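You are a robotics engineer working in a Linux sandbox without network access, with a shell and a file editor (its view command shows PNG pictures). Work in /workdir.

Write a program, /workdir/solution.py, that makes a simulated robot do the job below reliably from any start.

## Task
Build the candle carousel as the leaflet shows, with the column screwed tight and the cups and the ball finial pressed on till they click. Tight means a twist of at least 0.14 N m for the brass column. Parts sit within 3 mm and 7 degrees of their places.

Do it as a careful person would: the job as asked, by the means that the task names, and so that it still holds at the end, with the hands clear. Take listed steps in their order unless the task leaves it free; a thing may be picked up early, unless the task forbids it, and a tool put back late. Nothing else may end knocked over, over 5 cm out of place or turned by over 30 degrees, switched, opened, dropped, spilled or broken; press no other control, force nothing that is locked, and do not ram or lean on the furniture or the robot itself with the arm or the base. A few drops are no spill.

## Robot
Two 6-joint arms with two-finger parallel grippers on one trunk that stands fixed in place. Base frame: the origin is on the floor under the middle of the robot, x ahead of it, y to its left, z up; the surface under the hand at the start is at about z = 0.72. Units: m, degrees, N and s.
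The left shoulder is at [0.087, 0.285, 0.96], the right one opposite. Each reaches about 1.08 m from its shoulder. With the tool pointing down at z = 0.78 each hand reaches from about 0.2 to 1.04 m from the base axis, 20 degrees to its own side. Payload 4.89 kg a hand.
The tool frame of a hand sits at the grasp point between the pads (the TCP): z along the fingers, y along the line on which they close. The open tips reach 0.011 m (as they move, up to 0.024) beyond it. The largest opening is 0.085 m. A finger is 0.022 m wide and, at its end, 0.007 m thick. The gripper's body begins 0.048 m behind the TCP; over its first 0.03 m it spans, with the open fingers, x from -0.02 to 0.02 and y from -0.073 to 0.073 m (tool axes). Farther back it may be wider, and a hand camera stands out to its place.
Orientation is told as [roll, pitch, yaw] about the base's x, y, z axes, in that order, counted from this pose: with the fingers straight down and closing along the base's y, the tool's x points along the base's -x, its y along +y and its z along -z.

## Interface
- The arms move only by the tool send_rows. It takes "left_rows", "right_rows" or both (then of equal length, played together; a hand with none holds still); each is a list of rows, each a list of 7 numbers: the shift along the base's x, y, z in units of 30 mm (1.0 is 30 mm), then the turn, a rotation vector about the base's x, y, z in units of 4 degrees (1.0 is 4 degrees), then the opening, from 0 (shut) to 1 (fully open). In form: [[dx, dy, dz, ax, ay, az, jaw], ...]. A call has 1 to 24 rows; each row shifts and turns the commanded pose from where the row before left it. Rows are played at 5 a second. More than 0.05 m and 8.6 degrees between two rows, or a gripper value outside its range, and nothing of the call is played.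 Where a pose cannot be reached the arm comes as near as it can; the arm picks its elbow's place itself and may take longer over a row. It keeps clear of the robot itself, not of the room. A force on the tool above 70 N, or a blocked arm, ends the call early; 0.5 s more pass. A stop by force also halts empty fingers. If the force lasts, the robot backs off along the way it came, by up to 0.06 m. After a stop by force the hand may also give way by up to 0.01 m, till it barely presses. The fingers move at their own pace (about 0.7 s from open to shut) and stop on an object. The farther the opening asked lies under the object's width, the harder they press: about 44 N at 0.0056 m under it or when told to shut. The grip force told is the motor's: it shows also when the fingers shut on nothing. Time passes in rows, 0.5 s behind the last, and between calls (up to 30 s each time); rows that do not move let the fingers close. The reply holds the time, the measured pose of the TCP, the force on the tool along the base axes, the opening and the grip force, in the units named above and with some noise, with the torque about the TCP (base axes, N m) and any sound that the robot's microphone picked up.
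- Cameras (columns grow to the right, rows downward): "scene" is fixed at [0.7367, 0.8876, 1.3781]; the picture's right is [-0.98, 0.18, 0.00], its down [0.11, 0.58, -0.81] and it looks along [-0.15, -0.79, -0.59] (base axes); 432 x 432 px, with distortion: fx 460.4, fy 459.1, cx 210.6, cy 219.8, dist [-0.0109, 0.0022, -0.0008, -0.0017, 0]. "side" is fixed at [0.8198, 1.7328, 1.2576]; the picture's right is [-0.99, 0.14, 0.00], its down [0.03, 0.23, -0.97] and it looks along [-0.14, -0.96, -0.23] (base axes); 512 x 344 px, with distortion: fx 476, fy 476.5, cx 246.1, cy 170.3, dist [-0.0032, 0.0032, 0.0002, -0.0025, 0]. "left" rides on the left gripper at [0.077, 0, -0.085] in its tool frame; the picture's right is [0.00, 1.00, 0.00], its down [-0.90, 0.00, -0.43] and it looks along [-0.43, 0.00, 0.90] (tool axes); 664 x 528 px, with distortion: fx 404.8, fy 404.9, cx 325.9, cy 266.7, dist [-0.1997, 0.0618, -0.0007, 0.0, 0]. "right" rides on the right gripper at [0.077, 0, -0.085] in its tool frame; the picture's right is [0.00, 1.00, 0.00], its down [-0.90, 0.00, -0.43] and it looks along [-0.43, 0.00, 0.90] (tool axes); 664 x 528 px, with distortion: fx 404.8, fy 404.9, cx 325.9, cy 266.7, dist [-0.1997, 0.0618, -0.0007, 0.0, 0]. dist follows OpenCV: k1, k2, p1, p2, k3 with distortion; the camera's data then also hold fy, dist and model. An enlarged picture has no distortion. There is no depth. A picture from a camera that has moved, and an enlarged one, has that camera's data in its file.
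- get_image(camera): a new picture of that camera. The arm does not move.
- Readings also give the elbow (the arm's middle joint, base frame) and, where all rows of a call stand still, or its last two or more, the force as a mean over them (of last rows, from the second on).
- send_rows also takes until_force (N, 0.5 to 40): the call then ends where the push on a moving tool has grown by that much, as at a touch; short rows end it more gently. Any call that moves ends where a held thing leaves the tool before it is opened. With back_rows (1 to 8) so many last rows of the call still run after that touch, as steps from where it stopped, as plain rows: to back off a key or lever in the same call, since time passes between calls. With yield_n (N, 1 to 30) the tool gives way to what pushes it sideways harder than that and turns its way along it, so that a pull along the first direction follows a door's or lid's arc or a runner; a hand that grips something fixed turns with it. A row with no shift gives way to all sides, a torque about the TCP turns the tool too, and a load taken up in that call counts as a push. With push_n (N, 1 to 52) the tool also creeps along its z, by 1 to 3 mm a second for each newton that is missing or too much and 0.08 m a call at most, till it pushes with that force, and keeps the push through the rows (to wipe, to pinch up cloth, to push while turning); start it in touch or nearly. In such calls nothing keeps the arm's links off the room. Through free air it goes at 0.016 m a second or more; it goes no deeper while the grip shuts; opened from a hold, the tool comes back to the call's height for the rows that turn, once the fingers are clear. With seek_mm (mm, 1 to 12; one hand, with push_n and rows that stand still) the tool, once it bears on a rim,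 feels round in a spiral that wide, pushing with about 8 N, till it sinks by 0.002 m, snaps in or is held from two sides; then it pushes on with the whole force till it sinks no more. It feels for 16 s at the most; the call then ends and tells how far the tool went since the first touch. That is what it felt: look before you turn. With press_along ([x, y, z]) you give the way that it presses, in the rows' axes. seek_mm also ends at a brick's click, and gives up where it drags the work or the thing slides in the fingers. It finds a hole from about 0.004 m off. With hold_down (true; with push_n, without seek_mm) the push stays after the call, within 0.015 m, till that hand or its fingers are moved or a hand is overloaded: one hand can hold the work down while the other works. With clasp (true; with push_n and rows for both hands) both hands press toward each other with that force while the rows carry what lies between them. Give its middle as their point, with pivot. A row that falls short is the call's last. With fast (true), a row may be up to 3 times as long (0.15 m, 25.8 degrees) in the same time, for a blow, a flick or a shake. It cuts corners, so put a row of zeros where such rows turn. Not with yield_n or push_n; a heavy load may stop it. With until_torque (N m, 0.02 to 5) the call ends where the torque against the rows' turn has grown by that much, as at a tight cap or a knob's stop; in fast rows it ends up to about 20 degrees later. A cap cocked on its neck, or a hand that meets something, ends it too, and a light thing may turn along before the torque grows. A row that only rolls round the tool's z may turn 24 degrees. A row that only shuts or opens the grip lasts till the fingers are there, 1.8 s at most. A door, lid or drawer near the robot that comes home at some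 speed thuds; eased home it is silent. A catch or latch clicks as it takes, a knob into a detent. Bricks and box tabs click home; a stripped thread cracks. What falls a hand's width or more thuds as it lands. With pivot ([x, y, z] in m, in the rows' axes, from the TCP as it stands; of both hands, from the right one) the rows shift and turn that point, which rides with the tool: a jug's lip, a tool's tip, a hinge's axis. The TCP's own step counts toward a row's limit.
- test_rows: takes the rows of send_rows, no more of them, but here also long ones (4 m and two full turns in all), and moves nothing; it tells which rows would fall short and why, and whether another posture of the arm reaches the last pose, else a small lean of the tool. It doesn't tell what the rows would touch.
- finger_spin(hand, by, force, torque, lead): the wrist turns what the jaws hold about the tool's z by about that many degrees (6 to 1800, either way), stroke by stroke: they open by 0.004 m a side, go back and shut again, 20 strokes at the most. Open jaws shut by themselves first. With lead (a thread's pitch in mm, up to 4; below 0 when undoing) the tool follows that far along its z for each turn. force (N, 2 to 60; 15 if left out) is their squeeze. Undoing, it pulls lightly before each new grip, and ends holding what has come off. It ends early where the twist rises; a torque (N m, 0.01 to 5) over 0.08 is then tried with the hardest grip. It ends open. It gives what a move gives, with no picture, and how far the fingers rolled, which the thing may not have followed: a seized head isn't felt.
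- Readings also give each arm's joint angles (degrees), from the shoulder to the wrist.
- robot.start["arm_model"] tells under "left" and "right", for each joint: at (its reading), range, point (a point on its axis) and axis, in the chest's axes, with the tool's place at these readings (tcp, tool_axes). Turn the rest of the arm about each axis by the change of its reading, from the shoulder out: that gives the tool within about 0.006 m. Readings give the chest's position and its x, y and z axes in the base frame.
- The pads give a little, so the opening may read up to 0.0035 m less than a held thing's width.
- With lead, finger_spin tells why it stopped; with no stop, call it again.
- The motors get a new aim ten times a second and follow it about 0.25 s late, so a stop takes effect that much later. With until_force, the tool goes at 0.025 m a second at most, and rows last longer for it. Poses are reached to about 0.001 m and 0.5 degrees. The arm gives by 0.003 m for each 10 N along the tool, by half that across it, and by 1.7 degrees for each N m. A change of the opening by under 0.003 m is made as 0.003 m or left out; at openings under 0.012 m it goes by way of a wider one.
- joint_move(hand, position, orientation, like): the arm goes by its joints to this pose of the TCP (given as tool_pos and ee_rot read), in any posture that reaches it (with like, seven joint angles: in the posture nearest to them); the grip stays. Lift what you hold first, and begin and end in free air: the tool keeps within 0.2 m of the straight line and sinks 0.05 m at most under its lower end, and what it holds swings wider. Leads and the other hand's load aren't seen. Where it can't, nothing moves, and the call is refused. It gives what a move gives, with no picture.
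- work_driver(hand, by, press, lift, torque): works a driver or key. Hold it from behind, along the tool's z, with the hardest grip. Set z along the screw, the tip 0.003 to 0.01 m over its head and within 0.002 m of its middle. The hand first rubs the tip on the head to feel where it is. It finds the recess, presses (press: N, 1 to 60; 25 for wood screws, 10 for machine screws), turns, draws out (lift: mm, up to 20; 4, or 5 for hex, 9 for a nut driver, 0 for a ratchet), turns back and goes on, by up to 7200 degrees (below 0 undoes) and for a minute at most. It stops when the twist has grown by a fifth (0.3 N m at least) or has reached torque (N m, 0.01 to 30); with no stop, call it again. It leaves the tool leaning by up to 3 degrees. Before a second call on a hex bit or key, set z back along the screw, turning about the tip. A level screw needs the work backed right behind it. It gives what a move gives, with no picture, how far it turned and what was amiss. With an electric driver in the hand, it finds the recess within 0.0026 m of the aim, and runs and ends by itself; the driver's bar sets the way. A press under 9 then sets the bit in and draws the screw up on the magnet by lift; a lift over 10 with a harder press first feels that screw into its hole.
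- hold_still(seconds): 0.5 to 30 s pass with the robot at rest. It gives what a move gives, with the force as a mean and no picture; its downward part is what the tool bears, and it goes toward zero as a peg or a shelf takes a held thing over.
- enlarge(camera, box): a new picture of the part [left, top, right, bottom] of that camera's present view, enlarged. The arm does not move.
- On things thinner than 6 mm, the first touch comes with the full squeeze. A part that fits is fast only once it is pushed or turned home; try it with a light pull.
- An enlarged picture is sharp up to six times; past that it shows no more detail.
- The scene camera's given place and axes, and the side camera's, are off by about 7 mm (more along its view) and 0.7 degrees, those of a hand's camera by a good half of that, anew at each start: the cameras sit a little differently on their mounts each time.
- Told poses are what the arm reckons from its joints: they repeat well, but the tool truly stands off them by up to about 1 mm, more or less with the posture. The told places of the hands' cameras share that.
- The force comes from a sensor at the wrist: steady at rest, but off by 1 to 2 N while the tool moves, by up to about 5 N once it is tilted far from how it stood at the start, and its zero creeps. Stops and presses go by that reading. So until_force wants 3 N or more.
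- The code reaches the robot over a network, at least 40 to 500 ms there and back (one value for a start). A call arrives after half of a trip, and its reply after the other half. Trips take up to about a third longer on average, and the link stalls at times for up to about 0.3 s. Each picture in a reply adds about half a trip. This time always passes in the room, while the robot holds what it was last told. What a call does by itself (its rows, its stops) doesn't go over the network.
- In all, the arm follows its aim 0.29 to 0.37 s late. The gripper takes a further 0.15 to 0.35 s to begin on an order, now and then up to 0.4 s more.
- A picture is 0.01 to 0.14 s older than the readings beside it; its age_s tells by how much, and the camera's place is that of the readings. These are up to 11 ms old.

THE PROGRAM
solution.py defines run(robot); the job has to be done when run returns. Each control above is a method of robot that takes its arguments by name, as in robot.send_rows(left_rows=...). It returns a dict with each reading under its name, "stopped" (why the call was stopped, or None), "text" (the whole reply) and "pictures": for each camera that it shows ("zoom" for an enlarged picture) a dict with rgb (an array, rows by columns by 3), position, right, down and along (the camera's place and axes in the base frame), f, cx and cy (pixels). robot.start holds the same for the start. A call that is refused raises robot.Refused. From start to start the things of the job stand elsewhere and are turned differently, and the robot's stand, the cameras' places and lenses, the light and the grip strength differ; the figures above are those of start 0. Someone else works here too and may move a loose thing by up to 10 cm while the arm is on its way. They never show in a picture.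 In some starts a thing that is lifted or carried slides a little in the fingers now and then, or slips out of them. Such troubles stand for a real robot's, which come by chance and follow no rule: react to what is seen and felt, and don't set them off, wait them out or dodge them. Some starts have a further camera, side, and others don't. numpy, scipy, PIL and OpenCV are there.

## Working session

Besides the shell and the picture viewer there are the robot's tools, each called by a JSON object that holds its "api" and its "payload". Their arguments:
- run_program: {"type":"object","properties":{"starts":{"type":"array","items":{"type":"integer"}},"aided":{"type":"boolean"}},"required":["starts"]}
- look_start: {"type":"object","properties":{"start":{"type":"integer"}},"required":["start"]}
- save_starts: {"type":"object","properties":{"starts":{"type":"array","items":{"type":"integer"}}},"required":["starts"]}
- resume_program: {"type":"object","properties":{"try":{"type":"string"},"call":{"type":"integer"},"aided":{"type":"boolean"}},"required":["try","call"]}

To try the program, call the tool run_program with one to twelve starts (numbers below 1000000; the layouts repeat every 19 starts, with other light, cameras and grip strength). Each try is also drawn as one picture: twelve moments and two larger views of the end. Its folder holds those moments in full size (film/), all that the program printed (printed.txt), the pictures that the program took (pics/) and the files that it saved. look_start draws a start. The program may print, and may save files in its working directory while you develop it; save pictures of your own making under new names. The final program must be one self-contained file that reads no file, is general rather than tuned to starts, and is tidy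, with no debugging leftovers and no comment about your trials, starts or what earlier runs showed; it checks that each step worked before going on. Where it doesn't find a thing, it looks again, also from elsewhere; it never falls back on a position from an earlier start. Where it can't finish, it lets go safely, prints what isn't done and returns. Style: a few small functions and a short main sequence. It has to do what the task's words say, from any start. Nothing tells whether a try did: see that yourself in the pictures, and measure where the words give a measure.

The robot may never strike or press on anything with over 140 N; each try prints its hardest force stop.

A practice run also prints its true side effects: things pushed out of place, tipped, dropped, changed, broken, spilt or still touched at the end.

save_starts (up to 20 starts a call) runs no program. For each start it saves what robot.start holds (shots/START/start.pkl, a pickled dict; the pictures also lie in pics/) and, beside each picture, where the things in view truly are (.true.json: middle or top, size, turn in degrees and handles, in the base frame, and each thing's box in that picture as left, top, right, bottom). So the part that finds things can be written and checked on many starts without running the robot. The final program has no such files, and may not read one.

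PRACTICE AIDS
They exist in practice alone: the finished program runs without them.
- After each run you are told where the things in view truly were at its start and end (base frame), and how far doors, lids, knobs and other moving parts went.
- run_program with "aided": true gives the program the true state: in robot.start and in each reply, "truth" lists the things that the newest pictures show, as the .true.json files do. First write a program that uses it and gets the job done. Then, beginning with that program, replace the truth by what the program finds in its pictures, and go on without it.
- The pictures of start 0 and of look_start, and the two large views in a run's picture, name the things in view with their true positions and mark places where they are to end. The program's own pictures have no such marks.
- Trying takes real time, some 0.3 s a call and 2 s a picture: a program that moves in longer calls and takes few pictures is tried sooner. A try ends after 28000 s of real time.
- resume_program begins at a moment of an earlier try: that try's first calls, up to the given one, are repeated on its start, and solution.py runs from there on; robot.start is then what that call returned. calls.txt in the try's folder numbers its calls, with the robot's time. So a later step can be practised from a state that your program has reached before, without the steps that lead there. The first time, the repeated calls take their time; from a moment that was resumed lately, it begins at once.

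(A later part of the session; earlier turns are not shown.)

View /workdir/v/a.jpg

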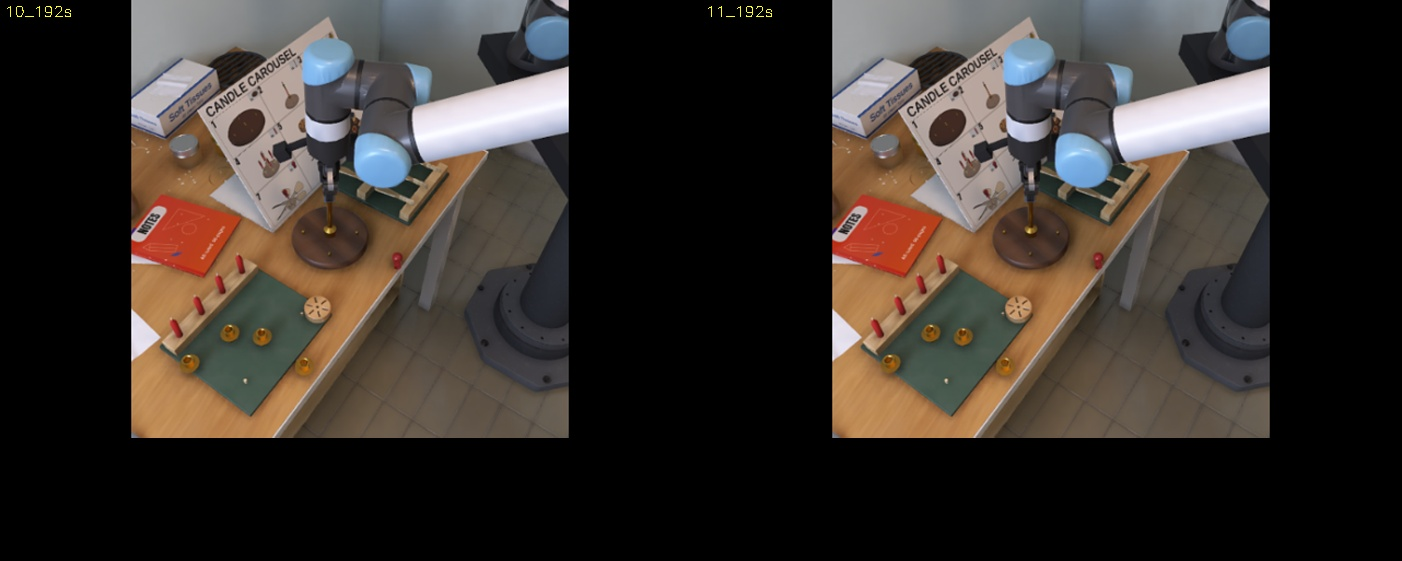

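```bash
cd /workdir && cat build.sh && wc -l src/*.py && cat src/a_geometry.py src/b_parts.py
```

```text
#!/bin/bash
# build.sh            -> final program
# build.sh dev [stop-kind] [state file]  -> with development hooks
cd /workdir; cat src/*.py > solution.py
if [ "$1" = dev ]; then
  python - "$2" "$3" >> solution.py <<'P'
import sys
print("\n_STOP = %r\n_RESUME = %r" % (sys.argv[1], open(sys.argv[2],'rb').read() if sys.argv[2] else None))
P
  cat dev/debug.py >> solution.py
fi
python -c "import ast;ast.parse(open('solution.py').read())" && wc -l solution.py
  153 src/a_geometry.py
  125 src/b_parts.py
  287 src/c_vision.py
  253 src/d_arm.py
  181 src/e_bench.py
  197 src/f_steps.py
 1196 total
"""Builds the candle carousel: column, cups, candles, hub, vanes and finial, in the leaflet's order.

Every part is found by fitting its known shape to the edges in the hand cameras' pictures. Grips and
ways are planned against a model of the arms and the bench. Units are metres, degrees and newtons.
"""
import itertools
from functools import cache, cached_property

import cv2
import numpy as np
from numpy.linalg import inv, norm
from scipy.linalg import block_diag
from scipy.spatial import ConvexHull, cKDTree
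from scipy.spatial.transform import Rotation

MM = 0.001
X, Y, Z = np.eye(3)
HANDS = ("left", "right")
TABLE = 0.72


class Trouble(Exception):
    """A step did not work out."""


# ---------------------------------------------------------------- poses (4 x 4 matrices)

def pose(place=(0, 0, 0), axes=np.eye(3)):
    out = np.eye(4)
    out[:3, :3], out[:3, 3] = axes, place
    return out


def turn(axis, degrees):
    return pose(axes=cv2.Rodrigues(np.radians(degrees) * np.asarray(axis, float))[0])


def shift(x=0, y=0, z=0):
    """The pose of a shift given in millimetres."""
    return pose(np.array([x, y, z]) * MM)


def moved(frame, points):
    return np.asarray(points) @ frame[:3, :3].T + frame[:3, 3]


def unit(vector):
    return vector / np.maximum(norm(vector, axis=-1, keepdims=True), 1e-12)


def angle(a, b):
    return np.degrees(np.arccos(np.clip(unit(a) @ unit(b), -1, 1)))


def heading(vector):
    return np.degrees(np.arctan2(vector[1], vector[0]))


def step_between(a, b):
    """The shift and the rotation vector (radians) that lead from pose a to pose b."""
    return np.r_[b[:3, 3] - a[:3, 3], Rotation.from_matrix(b[:3, :3] @ a[:3, :3].T).as_rotvec()]


def stepped(frame, step):
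    return pose(frame[:3, 3] + step[:3], cv2.Rodrigues(np.asarray(step[3:], float))[0] @ frame[:3, :3])


def grid(*axes):
    return np.stack(np.meshgrid(*axes, indexing="ij"), -1).reshape(-1, len(axes))


# ---------------------------------------------------------------- shapes

def turned(profile, sides=36, at=(0, 0, 0)):
    """The mesh of a solid of revolution; the profile lists (radius, height) in mm from below."""
    around = np.arange(sides) * 2 * np.pi / sides
    points = [(r * np.cos(a), r * np.sin(a), z) for r, z in profile for a in around]
    faces = []
    for ring, k in itertools.product(range(len(profile) - 1), range(sides)):
        a, b = ring * sides + k, ring * sides + (k + 1) % sides
        faces += [(a, b, b + sides)] * int(profile[ring][0] > 0)
        faces += [(a, b + sides, a + sides)] * int(profile[ring + 1][0] > 0)
    return (np.array(points) + at) * MM, np.array(faces)


def convex(corners):
    """The mesh of the convex solid with these corners (mm)."""
    points = np.array(corners, float) * MM
    hull = ConvexHull(points)
    a, b, c = points[hull.simplices].transpose(1, 0, 2)
    outward = (np.cross(b - a, c - a) * hull.equations[:, :3]).sum(1) > 0
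    return points, np.where(outward[:, None], hull.simplices, hull.simplices[:, ::-1])


def block(x, y, z):
    return convex(grid(x, y, z))


def loop(corners):
    """The lines that join these corners all round."""
    return list(zip(corners, np.roll(corners, -1, axis=0)))


class Shape:
    """A mesh that tells which of its edges a camera sees. Marks are further lines on its faces."""

    def __init__(self, meshes, marks=()):
        firsts = np.cumsum([0] + [len(points) for points, _ in meshes])
        self.points = np.vstack([points for points, _ in meshes])
        self.faces = np.vstack([faces + first for (_, faces), first in zip(meshes, firsts)])
        a, b, c = self.points[self.faces].transpose(1, 0, 2)
        self.normals = unit(np.cross(b - a, c - a) / MM ** 2)
        self.levels = (self.normals * a).sum(1)
        owner = {(f[k], f[(k + 1) % 3]): n for n, f in enumerate(self.faces.tolist()) for k in range(3)}
        edges = np.array([(*e, n, owner[e[::-1]]) for e, n in owner.items() if e[0] < e[1] and e[::-1] in owner])
        bend = (self.normals[edges[:, 2]] * self.normals[edges[:, 3]]).sum(1)
        edges, bend = edges[bend < 0.9999], bend[bend < 0.9999]
        self.ends, self.sides, self.sharp = self.points[edges[:, :2]], edges[:, 2:], bend < 0.87
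        self.marks = np.reshape(marks, (-1, 2, 3)) * MM
        self.middle = (self.points.min(0) + self.points.max(0)) / 2
        self.radius = norm(self.points - self.middle, axis=1).max()

    def surface(self, spacing):
        """Points all over the shape, about so far apart, by preference on its edges."""
        count = int(2 * self.radius / spacing) + 2
        shares = grid(*[np.linspace(0, 1, count)] * 2)
        shares = np.column_stack([shares, 1 - shares.sum(1)])[shares.sum(1) <= 1]
        on_edges = np.linspace(self.ends[self.sharp, 0], self.ends[self.sharp, 1], 2 * count)
        points = np.vstack([self.points, *on_edges, *(shares @ self.points[self.faces])])
        return points[np.unique(np.round(points / spacing) @ (1, 1e3, 1e6), return_index=True)[1]]

    def hides(self, eye, points):
        """Which of the points lie behind the shape, seen from the eye."""
        front = self.normals @ eye > self.levels
        a, b, c = (self.points[self.faces[front]] - eye).transpose(1, 0, 2)
        rays = points - eye
        hit = (points @ self.normals[front].T < self.levels[front] - 0.02 * MM)
        for first, second in ((a, b), (b, c), (c, a)):
            hit &= rays @ np.cross(first, second).T <= 0
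        return hit.any(1)

    def edges(self, eye, spacing):
        """Points on the edges that show from the eye, and the edges' directions."""
        facing = (self.normals @ eye > self.levels)[self.sides]
        ends = np.vstack([self.ends[(facing[:, 0] != facing[:, 1]) | (self.sharp & facing[:, 0])], self.marks])
        along = ends[:, 1] - ends[:, 0]
        seen_length = norm(np.cross(along, unit(ends[:, 0] - eye)), axis=1)
        reach = np.cumsum(seen_length)
        at = np.arange(spacing / 2, reach[-1], spacing)
        index = np.searchsorted(reach, at)
        points = ends[index, 1] - along[index] * ((reach[index] - at) / seen_length[index])[:, None]
        free = ~self.hides(eye, points)
        return points[free], unit(along[index][free])


# ---------------------------------------------------------------- the things on the bench

class Kind:
    """A sort of thing: its shape and colour, the poses in which it rests, and after how many degrees
    about its axis it looks the same (0 if it is round). The spot is a point that shows its colour."""

    def __init__(self, name, shape, colour=None, repeat=0, rests=((0, 0),), spot=None):
        self.name, self.shape, self.colour, self.repeat = name, shape, colour, repeat
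        self.spot = shape.middle if spot is None else np.array(spot) * MM
        self.rests = []
        for pitch, roll in rests:
            rest = turn(Y, pitch) @ turn(X, roll)
            self.rests.append(pose([*-moved(rest, self.spot)[:2], -moved(rest, shape.points)[:, 2].min()]) @ rest)

    @cached_property
    def cloud(self):
        return self.shape.surface(np.clip(self.shape.radius / 25, 3 * MM, 12 * MM))


class Thing:
    """A thing and where it is. Once it has been fitted to a host, it moves with that."""

    def __init__(self, kind, place):
        self.kind, self.host, self.seat = kind, None, place

    @property
    def place(self):
        return self.host.place @ self.seat if self.host else self.seat

    @place.setter
    def place(self, place):
        self.seat = inv(self.host.place) @ place if self.host else place

    @property
    def spot(self):
        return moved(self.place, self.kind.spot)

    @property
    def cloud(self):
        return moved(self.place, self.kind.cloud)

    @property
    def tilt(self):
        return angle(self.place[:3, 2], Z)


def vane_shape():
    pitch = turn(X, 30)

    def rib(x, half_width):
        return list(moved(pitch, grid([x], [-half_width, half_width], [-0.93, 0.93])) + (0, 0, 6.67))

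    blade = rib(42, 12) + rib(80, 23.1) + rib(88.2, 21) + rib(93.2, 14.8) + rib(95.1, 5.5)
    return Shape([block((0, 12), (-1, 1), (-12.6, 0)), block((0, 36), (-1, 1), (0, 12.7)),
                  convex(list(grid([36], (-1, 1), (0, 12.7))) + rib(42, 12)), convex(blade)])


def hub_shape():
    slot = [(9.5, -1.5, 18), (22, -1.5, 18), (22, 1.5, 18), (9.5, 1.5, 18)]
    marks = [line for k in range(6) for line in loop(moved(turn(Z, 60 * k), slot))]
    return Shape([turned([(2.75, 18), (2.75, 0), (23.8, 0), (25, 1.2), (25, 16.8), (23.8, 18), (2.75, 18)], 48)],
                 marks)


def base_shape():
    pegs = [turned([(2.9, 20), (2.9, 27.9), (1.8, 29), (0, 29)], 16, (*peg, 0)) for peg in PEGS]
    return Shape([turned([(0, 0), (82, 0), (82, 15), (78, 20), (0, 20)], 72),
                  turned([(3, 20), (3, 33), (2, 34), (0, 34)], 16), *pegs])


def finial_shape():
    ball = [(11 * np.cos(a), 24 + 11 * np.sin(a)) for a in np.radians(np.arange(-47, 90, 12))]
    return Shape([turned([(0, 10), (2.5, 10), (2.5, 0), (7.5, 0), *ball, (0, 35)])])


PEGS = grid((-40, 40), (-40, 40))
BASE = Kind("base", base_shape(), "brown", 90)
COLUMN = Kind("column", Shape([turned([
    (0, 0), (13, 0), (13, 16.2), (5, 23.8), (5, 126.5), (9, 131.8), (9, 135), (2.5, 135), (2.5, 165), (0.9, 168),
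    (0, 168)])]), "brass", rests=((0, 0), (91.7, 0)), spot=(0, 0, 18))
CUP = Kind("cup", Shape([turned([
    (0, 0), (11, 0), (11, 13), (17, 13), (17, 14.5), (9.2, 14.5), (9.2, 30), (7.7, 30), (6.3, 28.7), (6.3, 15),
    (0, 15)])]), "brass", rests=((0, 0), (65, 0), (116.5, 0), (180, 0)))
CANDLE = Kind("candle", Shape([turned([(0, 0), (6, 0), (6, 62), (1.5, 72), (1.1, 72), (1.1, 78), (0, 78)], 24)]),
              "red", rests=((90, 0), (0, 0)))
HUB = Kind("hub", hub_shape(), "wood", 60, rests=((0, 0), (180, 0), (90, 0)), spot=(0, 0, 18))
VANE = Kind("vane", vane_shape(), "wood", 360, rests=((10.9, -32.5), (-3, 150)), spot=(68, 0, 6.7))
FINIAL = Kind("finial", finial_shape(), "red", rests=((81.7, 0), (0, 0)), spot=(0, 0, 24))
KIT = {COLUMN: 1, CUP: 4, CANDLE: 4, HUB: 1, VANE: 6, FINIAL: 1}

VANE_TRAY = Kind("vane tray", Shape([
    block((-115, 115), (-96, 96), (0, 8)), block((-111, -91), (-93, 93), (8, 32)), block((3, 23), (-93, 93), (8, 32))]),
    "green")
PARTS_TRAY = Kind("parts tray", Shape([
    block((-108, 108), (-118, 118), (0, 8)), block((76, 102), (-112, 112), (8, 30)),
    block((-66, -62), (-88, -84), (8, 22))]), "green")
LEAFLET = Kind("leaflet", Shape([convex([(x, y, z) for x, z in ((0, 1), (155, 270), (155, 0)) for y in (-211, 211)])]),
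               "pale")
RACKS = {VANE_TRAY: (VANE, [shift(x, y, 32) @ turn(Y, 2.8) for x, y in grid((-107, 7), (-62, 0, 62))]),
         PARTS_TRAY: (CANDLE, [shift(89, y, 12) for y in (-84, -28, 28, 84)])}

# Seen from above: rectangles (mm) that have a thing's colour (1) or lack it (below 0), later ones on top.
PLANS = {VANE_TRAY: [(-1, (-145, 145), (-126, 126)), (1, (-115, 115), (-96, 96)),
                     (-2, (-111, -91), (-93, 93)), (-2, (3, 23), (-93, 93))],
         PARTS_TRAY: [(-1, (-138, 138), (-148, 148)), (1, (-108, 108), (-118, 118)), (-1, (80, 102), (-112, 112))],
         LEAFLET: [(-1, (-25, 30), (-245, 245)), (1, (0, 30), (-211, 211))]}


# Where a part goes: on which host, at which poses of it, and how deep it goes in (mm).
SEATS = {COLUMN: (BASE, [shift(z=20)], 14),
         CUP: (BASE, [shift(x, y, 20) for x, y in PEGS], 9),
         CANDLE: (CUP, [shift(z=15)], 15),
         HUB: (COLUMN, [shift(z=135)], 33),
         VANE: (HUB, [turn(Z, 60 * k) @ shift(9.75, 0, 18) for k in range(6)], 12.6),
         FINIAL: (COLUMN, [shift(z=154)], 14)}

# Where a part is gripped (mm): a point of it, its width there, and how low the pads may reach.
HANDLES = {COLUMN: [((0, 0, 133.4), 18, 112), ((0, 0, 100), 10, 75)],
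           CUP: [((0, 0, 28), 18.4, 16)],
           CANDLE: [((0, 0, 56), 12, 36)],
           HUB: [((0, 0, 13), 50, 2)],
           VANE: [((17, 0, 11), 2, 2)],
           FINIAL: [((0, 0, 24), 22, 8)]}
```

```bash
cd /workdir && cat src/c_vision.py
```

```text
# ---------------------------------------------------------------- fitting shapes to pictures

def camera_of(picture):
    axes = np.column_stack([picture["right"], picture["down"], picture["along"]])
    return pose(picture["position"], Rotation.from_matrix(axes).as_matrix())


def lens_of(picture):
    matrix = [[picture["f"], 0, picture["cx"]], [0, picture.get("fy", picture["f"]), picture["cy"]], [0, 0, 1]]
    return np.array(matrix), np.array(picture.get("dist", np.zeros(5)), float)


class View:
    """An undistorted picture with the camera's pose. Screens are the things that may hide others in it."""

    def __init__(self, picture, camera, screens=()):
        self.rgb, self.camera, self.screens = cv2.undistort(picture["rgb"], *lens_of(picture)), camera, list(screens)
        self.f, self.centre = picture["f"], np.array([picture["cx"], picture["cy"]])
        self.size = np.array(self.rgb.shape[1::-1])
        self.lab = cv2.cvtColor(self.rgb.astype(np.float32) / 255, cv2.COLOR_RGB2Lab)
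        self.blurs = {}

    @property
    def eye(self):
        return self.camera[:3, 3]

    def smooth(self, blur):
        if blur not in self.blurs:
            self.blurs[blur] = cv2.GaussianBlur(self.lab, (0, 0), blur)
        return self.blurs[blur]

    def project(self, points):
        local = (np.asarray(points) - self.eye) @ self.camera[:3, :3]
        depth = np.maximum(local[..., 2], 1e-3)
        return local[..., :2] / depth[..., None] * self.f + self.centre, depth

    def rays(self, pixels):
        flat = (np.asarray(pixels) - self.centre) / self.f
        return np.concatenate([flat, np.ones_like(flat[..., :1])], -1) @ self.camera[:3, :3].T

    def on_level(self, pixels, height):
        rays = self.rays(pixels)
        return self.eye + rays * ((height - self.eye[2]) / np.minimum(rays[..., 2:], -1e-3))

    def shows(self, points, owner=None):
        pixels, _ = self.project(points)
        shown = ((pixels > 3) & (pixels < self.size - 4)).all(1)
        for screen in (screen for screen in self.screens if screen is not owner):
            shape, back = screen.kind.shape, inv(screen.place)
            eye, local = moved(back, self.eye), moved(back, points)
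            near = shown & (norm(np.cross(unit(local - eye), shape.middle - eye), axis=1) < shape.radius)
            if near.any():
                shown[near] = ~shape.hides(eye, local[near])
        return shown

    def edges(self, thing, place):
        """The points of a thing's edges that would show: in space, in the picture, and their normals there."""
        shape = thing.kind.shape
        points, along = shape.edges(moved(inv(place), self.eye), min(shape.radius / 40, 1 * MM + shape.radius / 200))
        points, along = moved(place, points), along @ place[:3, :3].T
        shown = self.shows(points, thing)
        points, along = points[shown], along[shown]
        pixels, _ = self.project(points)
        tangents = unit(self.project(points + 0.1 * MM * along)[0] - pixels)
        return points, pixels, tangents[:, ::-1] * (-1, 1)


class Probe:
    """The picture's edges that lie across the edges of a thing at this place, within reach of them."""

    def __init__(self, view, thing, place, reach):
        self.view = view
        self.points, pixels, normals = view.edges(thing, place)
        self.count = len(pixels)
        depth = view.project(self.points)[1]
        self.slope = ((normals @ view.camera[:3, :2].T)
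                      - ((pixels - view.centre) * normals).sum(1)[:, None] / view.f * view.camera[:3, 2])
        scale = view.f / norm(moved(place, thing.kind.shape.middle) - view.eye)
        self.reach = max(reach, 0.7 / scale)
        stride = max(1, min(round(self.reach * scale / 5), 4))
        half = int(np.ceil(2.5 * self.reach * scale / stride)) + 2
        offsets = np.arange(-half, half + 1) * stride
        self.strength = self.found = np.zeros((0, 1))
        if not self.count:
            return
        profile = 0
        for aside in (-1.5 * stride, 0, 1.5 * stride):
            spots = (pixels + aside * normals[:, ::-1] * (1, -1))[:, None] + normals[:, None] * offsets[:, None]
            profile += cv2.remap(view.smooth(0.9 * stride), spots.astype(np.float32), None, cv2.INTER_LINEAR,
                                 borderMode=cv2.BORDER_REPLICATE) / 3
        change = norm(profile[:, 2:] - profile[:, :-2], axis=2)
        before, here, after = change[:, :-2], change[:, 1:-1], change[:, 2:]
        peak = (here > before) & (here >= after)
        fine = np.where(peak, (after - before) / np.maximum(4 * here - 2 * before - 2 * after, 1e-6), 0)
        self.found = (offsets[2:-2] + fine * stride) * (depth / view.f)[:, None]
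        self.strength = peak * np.maximum(here - 0.8, 0) / (here + 2.5)

    def match(self, shift):
        """Distance to the best edge, and its weight, once the shape's edges have shifted so far."""
        gap = self.found - shift[:, None]
        weight = self.strength * np.exp(-0.5 * (gap / self.reach) ** 2)
        best = np.arange(self.count), weight.argmax(1)
        return self.found[best], weight[best]

    def by_step(self, about):
        """How the edges shift in the picture with a step (shift, rotation) about a point."""
        return np.hstack([self.slope, np.cross(self.points - about, self.slope)])


def settle(probes, jacobians, stiffness, offset):
    """The step that best lays the probed edges on the picture's, against a spring to the first guess."""
    step = np.zeros(len(offset))
    for _ in range(5):
        left, right = stiffness.copy(), -stiffness @ offset
        for probe, jacobian in zip(probes, jacobians):
            found, weight = probe.match(jacobian @ step)
            weighted = jacobian.T * weight / (3 * probe.reach) ** 2
            left, right = left + weighted @ jacobian, right + weighted @ found
        step = np.linalg.solve(left, right)
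    return step


def spring(sigma, axes=np.eye(3)):
    """The stiffness for three shifts (mm) and three turns (degrees) that are expected along these axes."""
    both = np.kron(np.eye(2), axes)
    return both @ np.diag(1 / np.r_[np.multiply(sigma[:3], MM), np.radians(sigma[3:])] ** 2) @ both.T


def fit(thing, guess, views, stiffness, reaches=(2, 1, 0.5, 0.25, 0.15), anchor=None):
    """The pose near the guess at which the thing's edges lie on those of the pictures."""
    centre = pose(thing.kind.shape.middle)
    place, anchor = guess @ centre, (guess if anchor is None else anchor) @ centre
    for reach in reaches:
        probes = [Probe(view, thing, place @ inv(centre), reach * MM) for view in views]
        jacobians = [probe.by_step(place[:3, 3]) for probe in probes]
        place = stepped(place, settle(probes, jacobians, stiffness, step_between(anchor, place)))
    return place @ inv(centre)


def agreement(thing, place, views, reach=0.3):
    """How well the thing's edges are borne out, from 0 to 1; it takes more than a few edges to score."""
    probes = [Probe(view, thing, place, reach * MM) for view in views]
    return sum(probe.match(np.zeros(probe.count))[1].sum() for probe in probes) / (sum(p.count for p in probes) + 25)


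def calibrate(base, views):
    """The error of a hand camera's mount, from its views of the base from several sides."""
    told, first, error = [view.camera for view in views], base.place, np.eye(4)
    stiffness = block_diag(spring((10, 10, 5, 0.02, 0.02, 5)), spring((4, 4, 4, 0.5, 0.5, 0.5)))
    for reach in (6, 4, 3, 2, 1, 0.6, 0.4, 0.3, 0.2, 0.2):
        probes = [Probe(view, base, base.place, reach * MM) for view in views]
        jacobians = [np.hstack([probe.by_step(base.place[:3, 3]),
                                -probe.by_step(probe.view.eye) @ np.kron(np.eye(2), probe.view.camera[:3, :3])])
                     for probe in probes]
        step = settle(probes, jacobians, stiffness,
                      np.r_[step_between(first, base.place), step_between(np.eye(4), error)])
        base.place, error = stepped(base.place, step[:6]), error @ stepped(np.eye(4), step[6:])
        for view, camera in zip(views, told):
            view.camera = camera @ error
    return error


# ---------------------------------------------------------------- searching pictures for a shape

def coloured(rgb, colour):
    """The mask of the pixels that may have this colour."""
    red, green, blue = np.log(cv2.GaussianBlur(rgb, (0, 0), 1) + 8.0).transpose(2, 0, 1)
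    warm, yellow = red - green, green - blue
    return {"red": (warm > 0.7) & (yellow < 0.4),
            "brass": (yellow > 0.55) & (yellow - warm > 0.4) & (warm > -0.1),
            "wood": (warm > 0) & (warm < 0.6) & (yellow < 0.7),
            "green": (warm < -0.04) & (yellow > -0.03) & ((green < 4.9) | (warm < -0.15)),
            "pale": (warm > -0.04) & (yellow < 0.22),
            "brown": warm > 0}[colour]


def match_plan(kind, views, yaws, allowed):
    """The pose (with a score up to 1) at which a large thing's plan best covers its colour on the table."""
    cell = 4 * MM
    xs, ys = np.arange(-0.1, 1.45, cell), np.arange(-1, 1, cell)
    points = grid(xs, ys, [TABLE + 4 * MM])
    votes, seen = np.zeros(len(points)), np.zeros(len(points))
    for view in views:
        shown = view.shows(points)
        column, row = view.project(points[shown])[0].astype(int).T
        votes[shown] += coloured(view.rgb, kind.colour)[row, column]
        seen += shown
    cover = np.minimum(1.5 * votes / np.maximum(seen, 1), 1).reshape(len(xs), -1).astype(np.float32)
    offsets = grid(*[np.arange(-65, 66) * cell] * 2, [0])
    usable, best = allowed(points), (-1, np.eye(4))
    for yaw in yaws:
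        x, y, _ = moved(turn(Z, -yaw), offsets).T / MM
        plan = np.zeros(len(offsets), np.float32)
        for value, (x0, x1), (y0, y1) in PLANS[kind]:
            plan[(x0 < x) & (x < x1) & (y0 < y) & (y < y1)] = value
        scores = cv2.filter2D(cover, -1, plan.reshape(131, 131) / plan.clip(0).sum()).ravel() * usable
        if scores.max() > best[0]:
            best = scores.max(), pose([*points[scores.argmax(), :2], TABLE]) @ turn(Z, yaw)
    return best


def find_trays(views, yaws):
    """The two trays, and the frame between them whose x leads away from the robot, across the bench."""
    score, parts = match_plan(PARTS_TRAY, views, yaws, lambda points: True)
    other, vanes = match_plan(VANE_TRAY, views, yaws,
                              lambda points: np.abs(norm(points - parts[:3, 3], axis=1) - 0.55) < 0.25)
    if min(score, other) < 0.2:
        raise Trouble("the two green trays are not in sight")
    middle, across = (parts + vanes)[:3, 3] / 2, np.cross((parts - vanes)[:3, 3], Z)
    frame = pose(middle) @ turn(Z, heading(across * np.sign(across @ middle)))
    return [Thing(PARTS_TRAY, parts), Thing(VANE_TRAY, vanes)], frame


def edge_maps(view, shrink, known):
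    """For twelve directions, how near each pixel is to an edge that the known things don't explain."""
    lab = cv2.resize(view.smooth(round(0.6 / shrink, 1)), None, fx=shrink, fy=shrink, interpolation=cv2.INTER_AREA)
    down, right = np.gradient(lab, axis=(0, 1))
    maps = np.stack([norm(right * np.cos(a) + down * np.sin(a), axis=2) for a in np.arange(12) * np.pi / 12])
    top = maps.max(0) + 1e-6
    maps = (maps / top) ** 12 * top ** 2 / (top ** 2 + 1.5 ** 2)
    unexplained = np.ones(top.shape, np.uint8)
    for thing in known:
        corners = view.project(moved(thing.place, thing.kind.shape.points))[0] * shrink
        for face in np.clip(corners, -1e4, 1e4)[thing.kind.shape.faces].astype(np.int32):
            cv2.fillConvexPoly(unexplained, face, 0)
    maps *= cv2.erode(unexplained, np.ones((3, 3)))
    maps = [cv2.blur(cv2.dilate(one, np.ones((3, 3))), (3, 3)) for one in maps.astype(np.float32)]
    return np.pad(maps, ((0, 0), (1, 1), (1, 1)), constant_values=0.15)


def guesses(kind, rest, view, ground, known):
    """Poses (with a score) in which a thing resting so would explain edges of the picture.

    ground(points) gives the height on which it would rest there, or nan where it can't be."""
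    shape = kind.shape
    slack = np.clip(shape.radius / 35, 1.3 * MM, 4 * MM)
    spot = moved(rest, kind.spot)
    distance = (view.eye[2] - TABLE - spot[2]) / max(-view.rays(view.size / 2)[2], 0.3)
    shrink = min(1.0, 1.3 * distance / (view.f * slack))
    maps = edge_maps(view, shrink, known)
    mask = cv2.dilate(coloured(view.rgb, kind.colour).astype(np.uint8), np.ones((5, 5)))
    cells = grid(np.arange(1, maps.shape[2] - 3, 2), np.arange(1, maps.shape[1] - 3, 2))
    pixels = (cells + 0.5) / shrink - 0.5
    heights = ground(view.on_level(pixels, TABLE + spot[2]))
    keep = np.isfinite(heights) & (mask[pixels[:, 1].astype(int), pixels[:, 0].astype(int)] > 0)
    cells, spots = cells[keep], view.on_level(pixels[keep], heights[keep, None] + spot[2])
    tile = np.clip(4 * slack * distance / np.ptp(moved(rest, shape.points)[:, 2]), 10 * MM, 100 * MM)
    tiles = np.floor(spots[:, :2] / tile) @ (1, 1000)
    span = (kind.repeat or 1) if abs(rest[2, 2]) > 0.99 else 360
    for members in (np.flatnonzero(tiles == number) for number in np.unique(tiles)):
        centre, scored = spots[members].mean(0), []
        for yaw in np.arange(0, span, np.clip(np.degrees(4 * slack / shape.radius), 6, 15)):
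            place = pose(centre - spot) @ turn(Z, yaw) @ rest
            points, along = shape.edges(moved(inv(place), view.eye), shape.radius / 8)
            at = view.project(moved(place, points))[0]
            tangent = view.project(moved(place, points + 0.1 * MM * along))[0] - at
            bins = np.round(np.arctan2(tangent[:, 0], -tangent[:, 1]) * 12 / np.pi).astype(int) % 12
            at = cells[members, None] + 1 + np.round((at - view.project(centre)[0]) * shrink).astype(int)
            scores = maps[bins, at[..., 1].clip(0, maps.shape[1] - 1), at[..., 0].clip(0, maps.shape[2] - 1)].mean(1)
            scored.append((scores.max(), pose(spots[members[scores.argmax()]] - centre) @ place))
        yield from sorted(scored, key=lambda guess: -guess[0])[:2]


def views_of(point, views):
    return [view for view in views if np.all(np.abs(view.project(point)[0] / view.size - 0.5) < 0.5)]


def search(kind, rest, views, ground, known, tries=8):
    """Things of a kind that may rest in about this way, with their agreement, the best first."""
    found = sorted((guess for view in views for guess in guesses(kind, rest, view, ground, known)),
                   key=lambda guess: -guess[0])
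    loose = (6, 6, 4, 10, 10, 10) if kind in KIT else (15, 15, 2, 0.01, 0.01, 8)
    tried, fitted = [], []
    for score, place in found:
        if len(tried) == tries or score < 0.5 * found[0][0]:
            break
        if any(np.abs(moved(place, kind.shape.points[::5]) - moved(other, kind.shape.points[::5])).max() < 6 * MM
               for other in tried):
            continue
        tried.append(place)
        seen = views_of(moved(place, kind.spot), views)
        thing = Thing(kind, place)
        thing.place = fit(thing, place, seen, spring(loose), (3, 2, 1, 0.5))
        fitted.append((agreement(thing, thing.place, seen), thing))
    return sorted(fitted, key=lambda result: -result[0])
```

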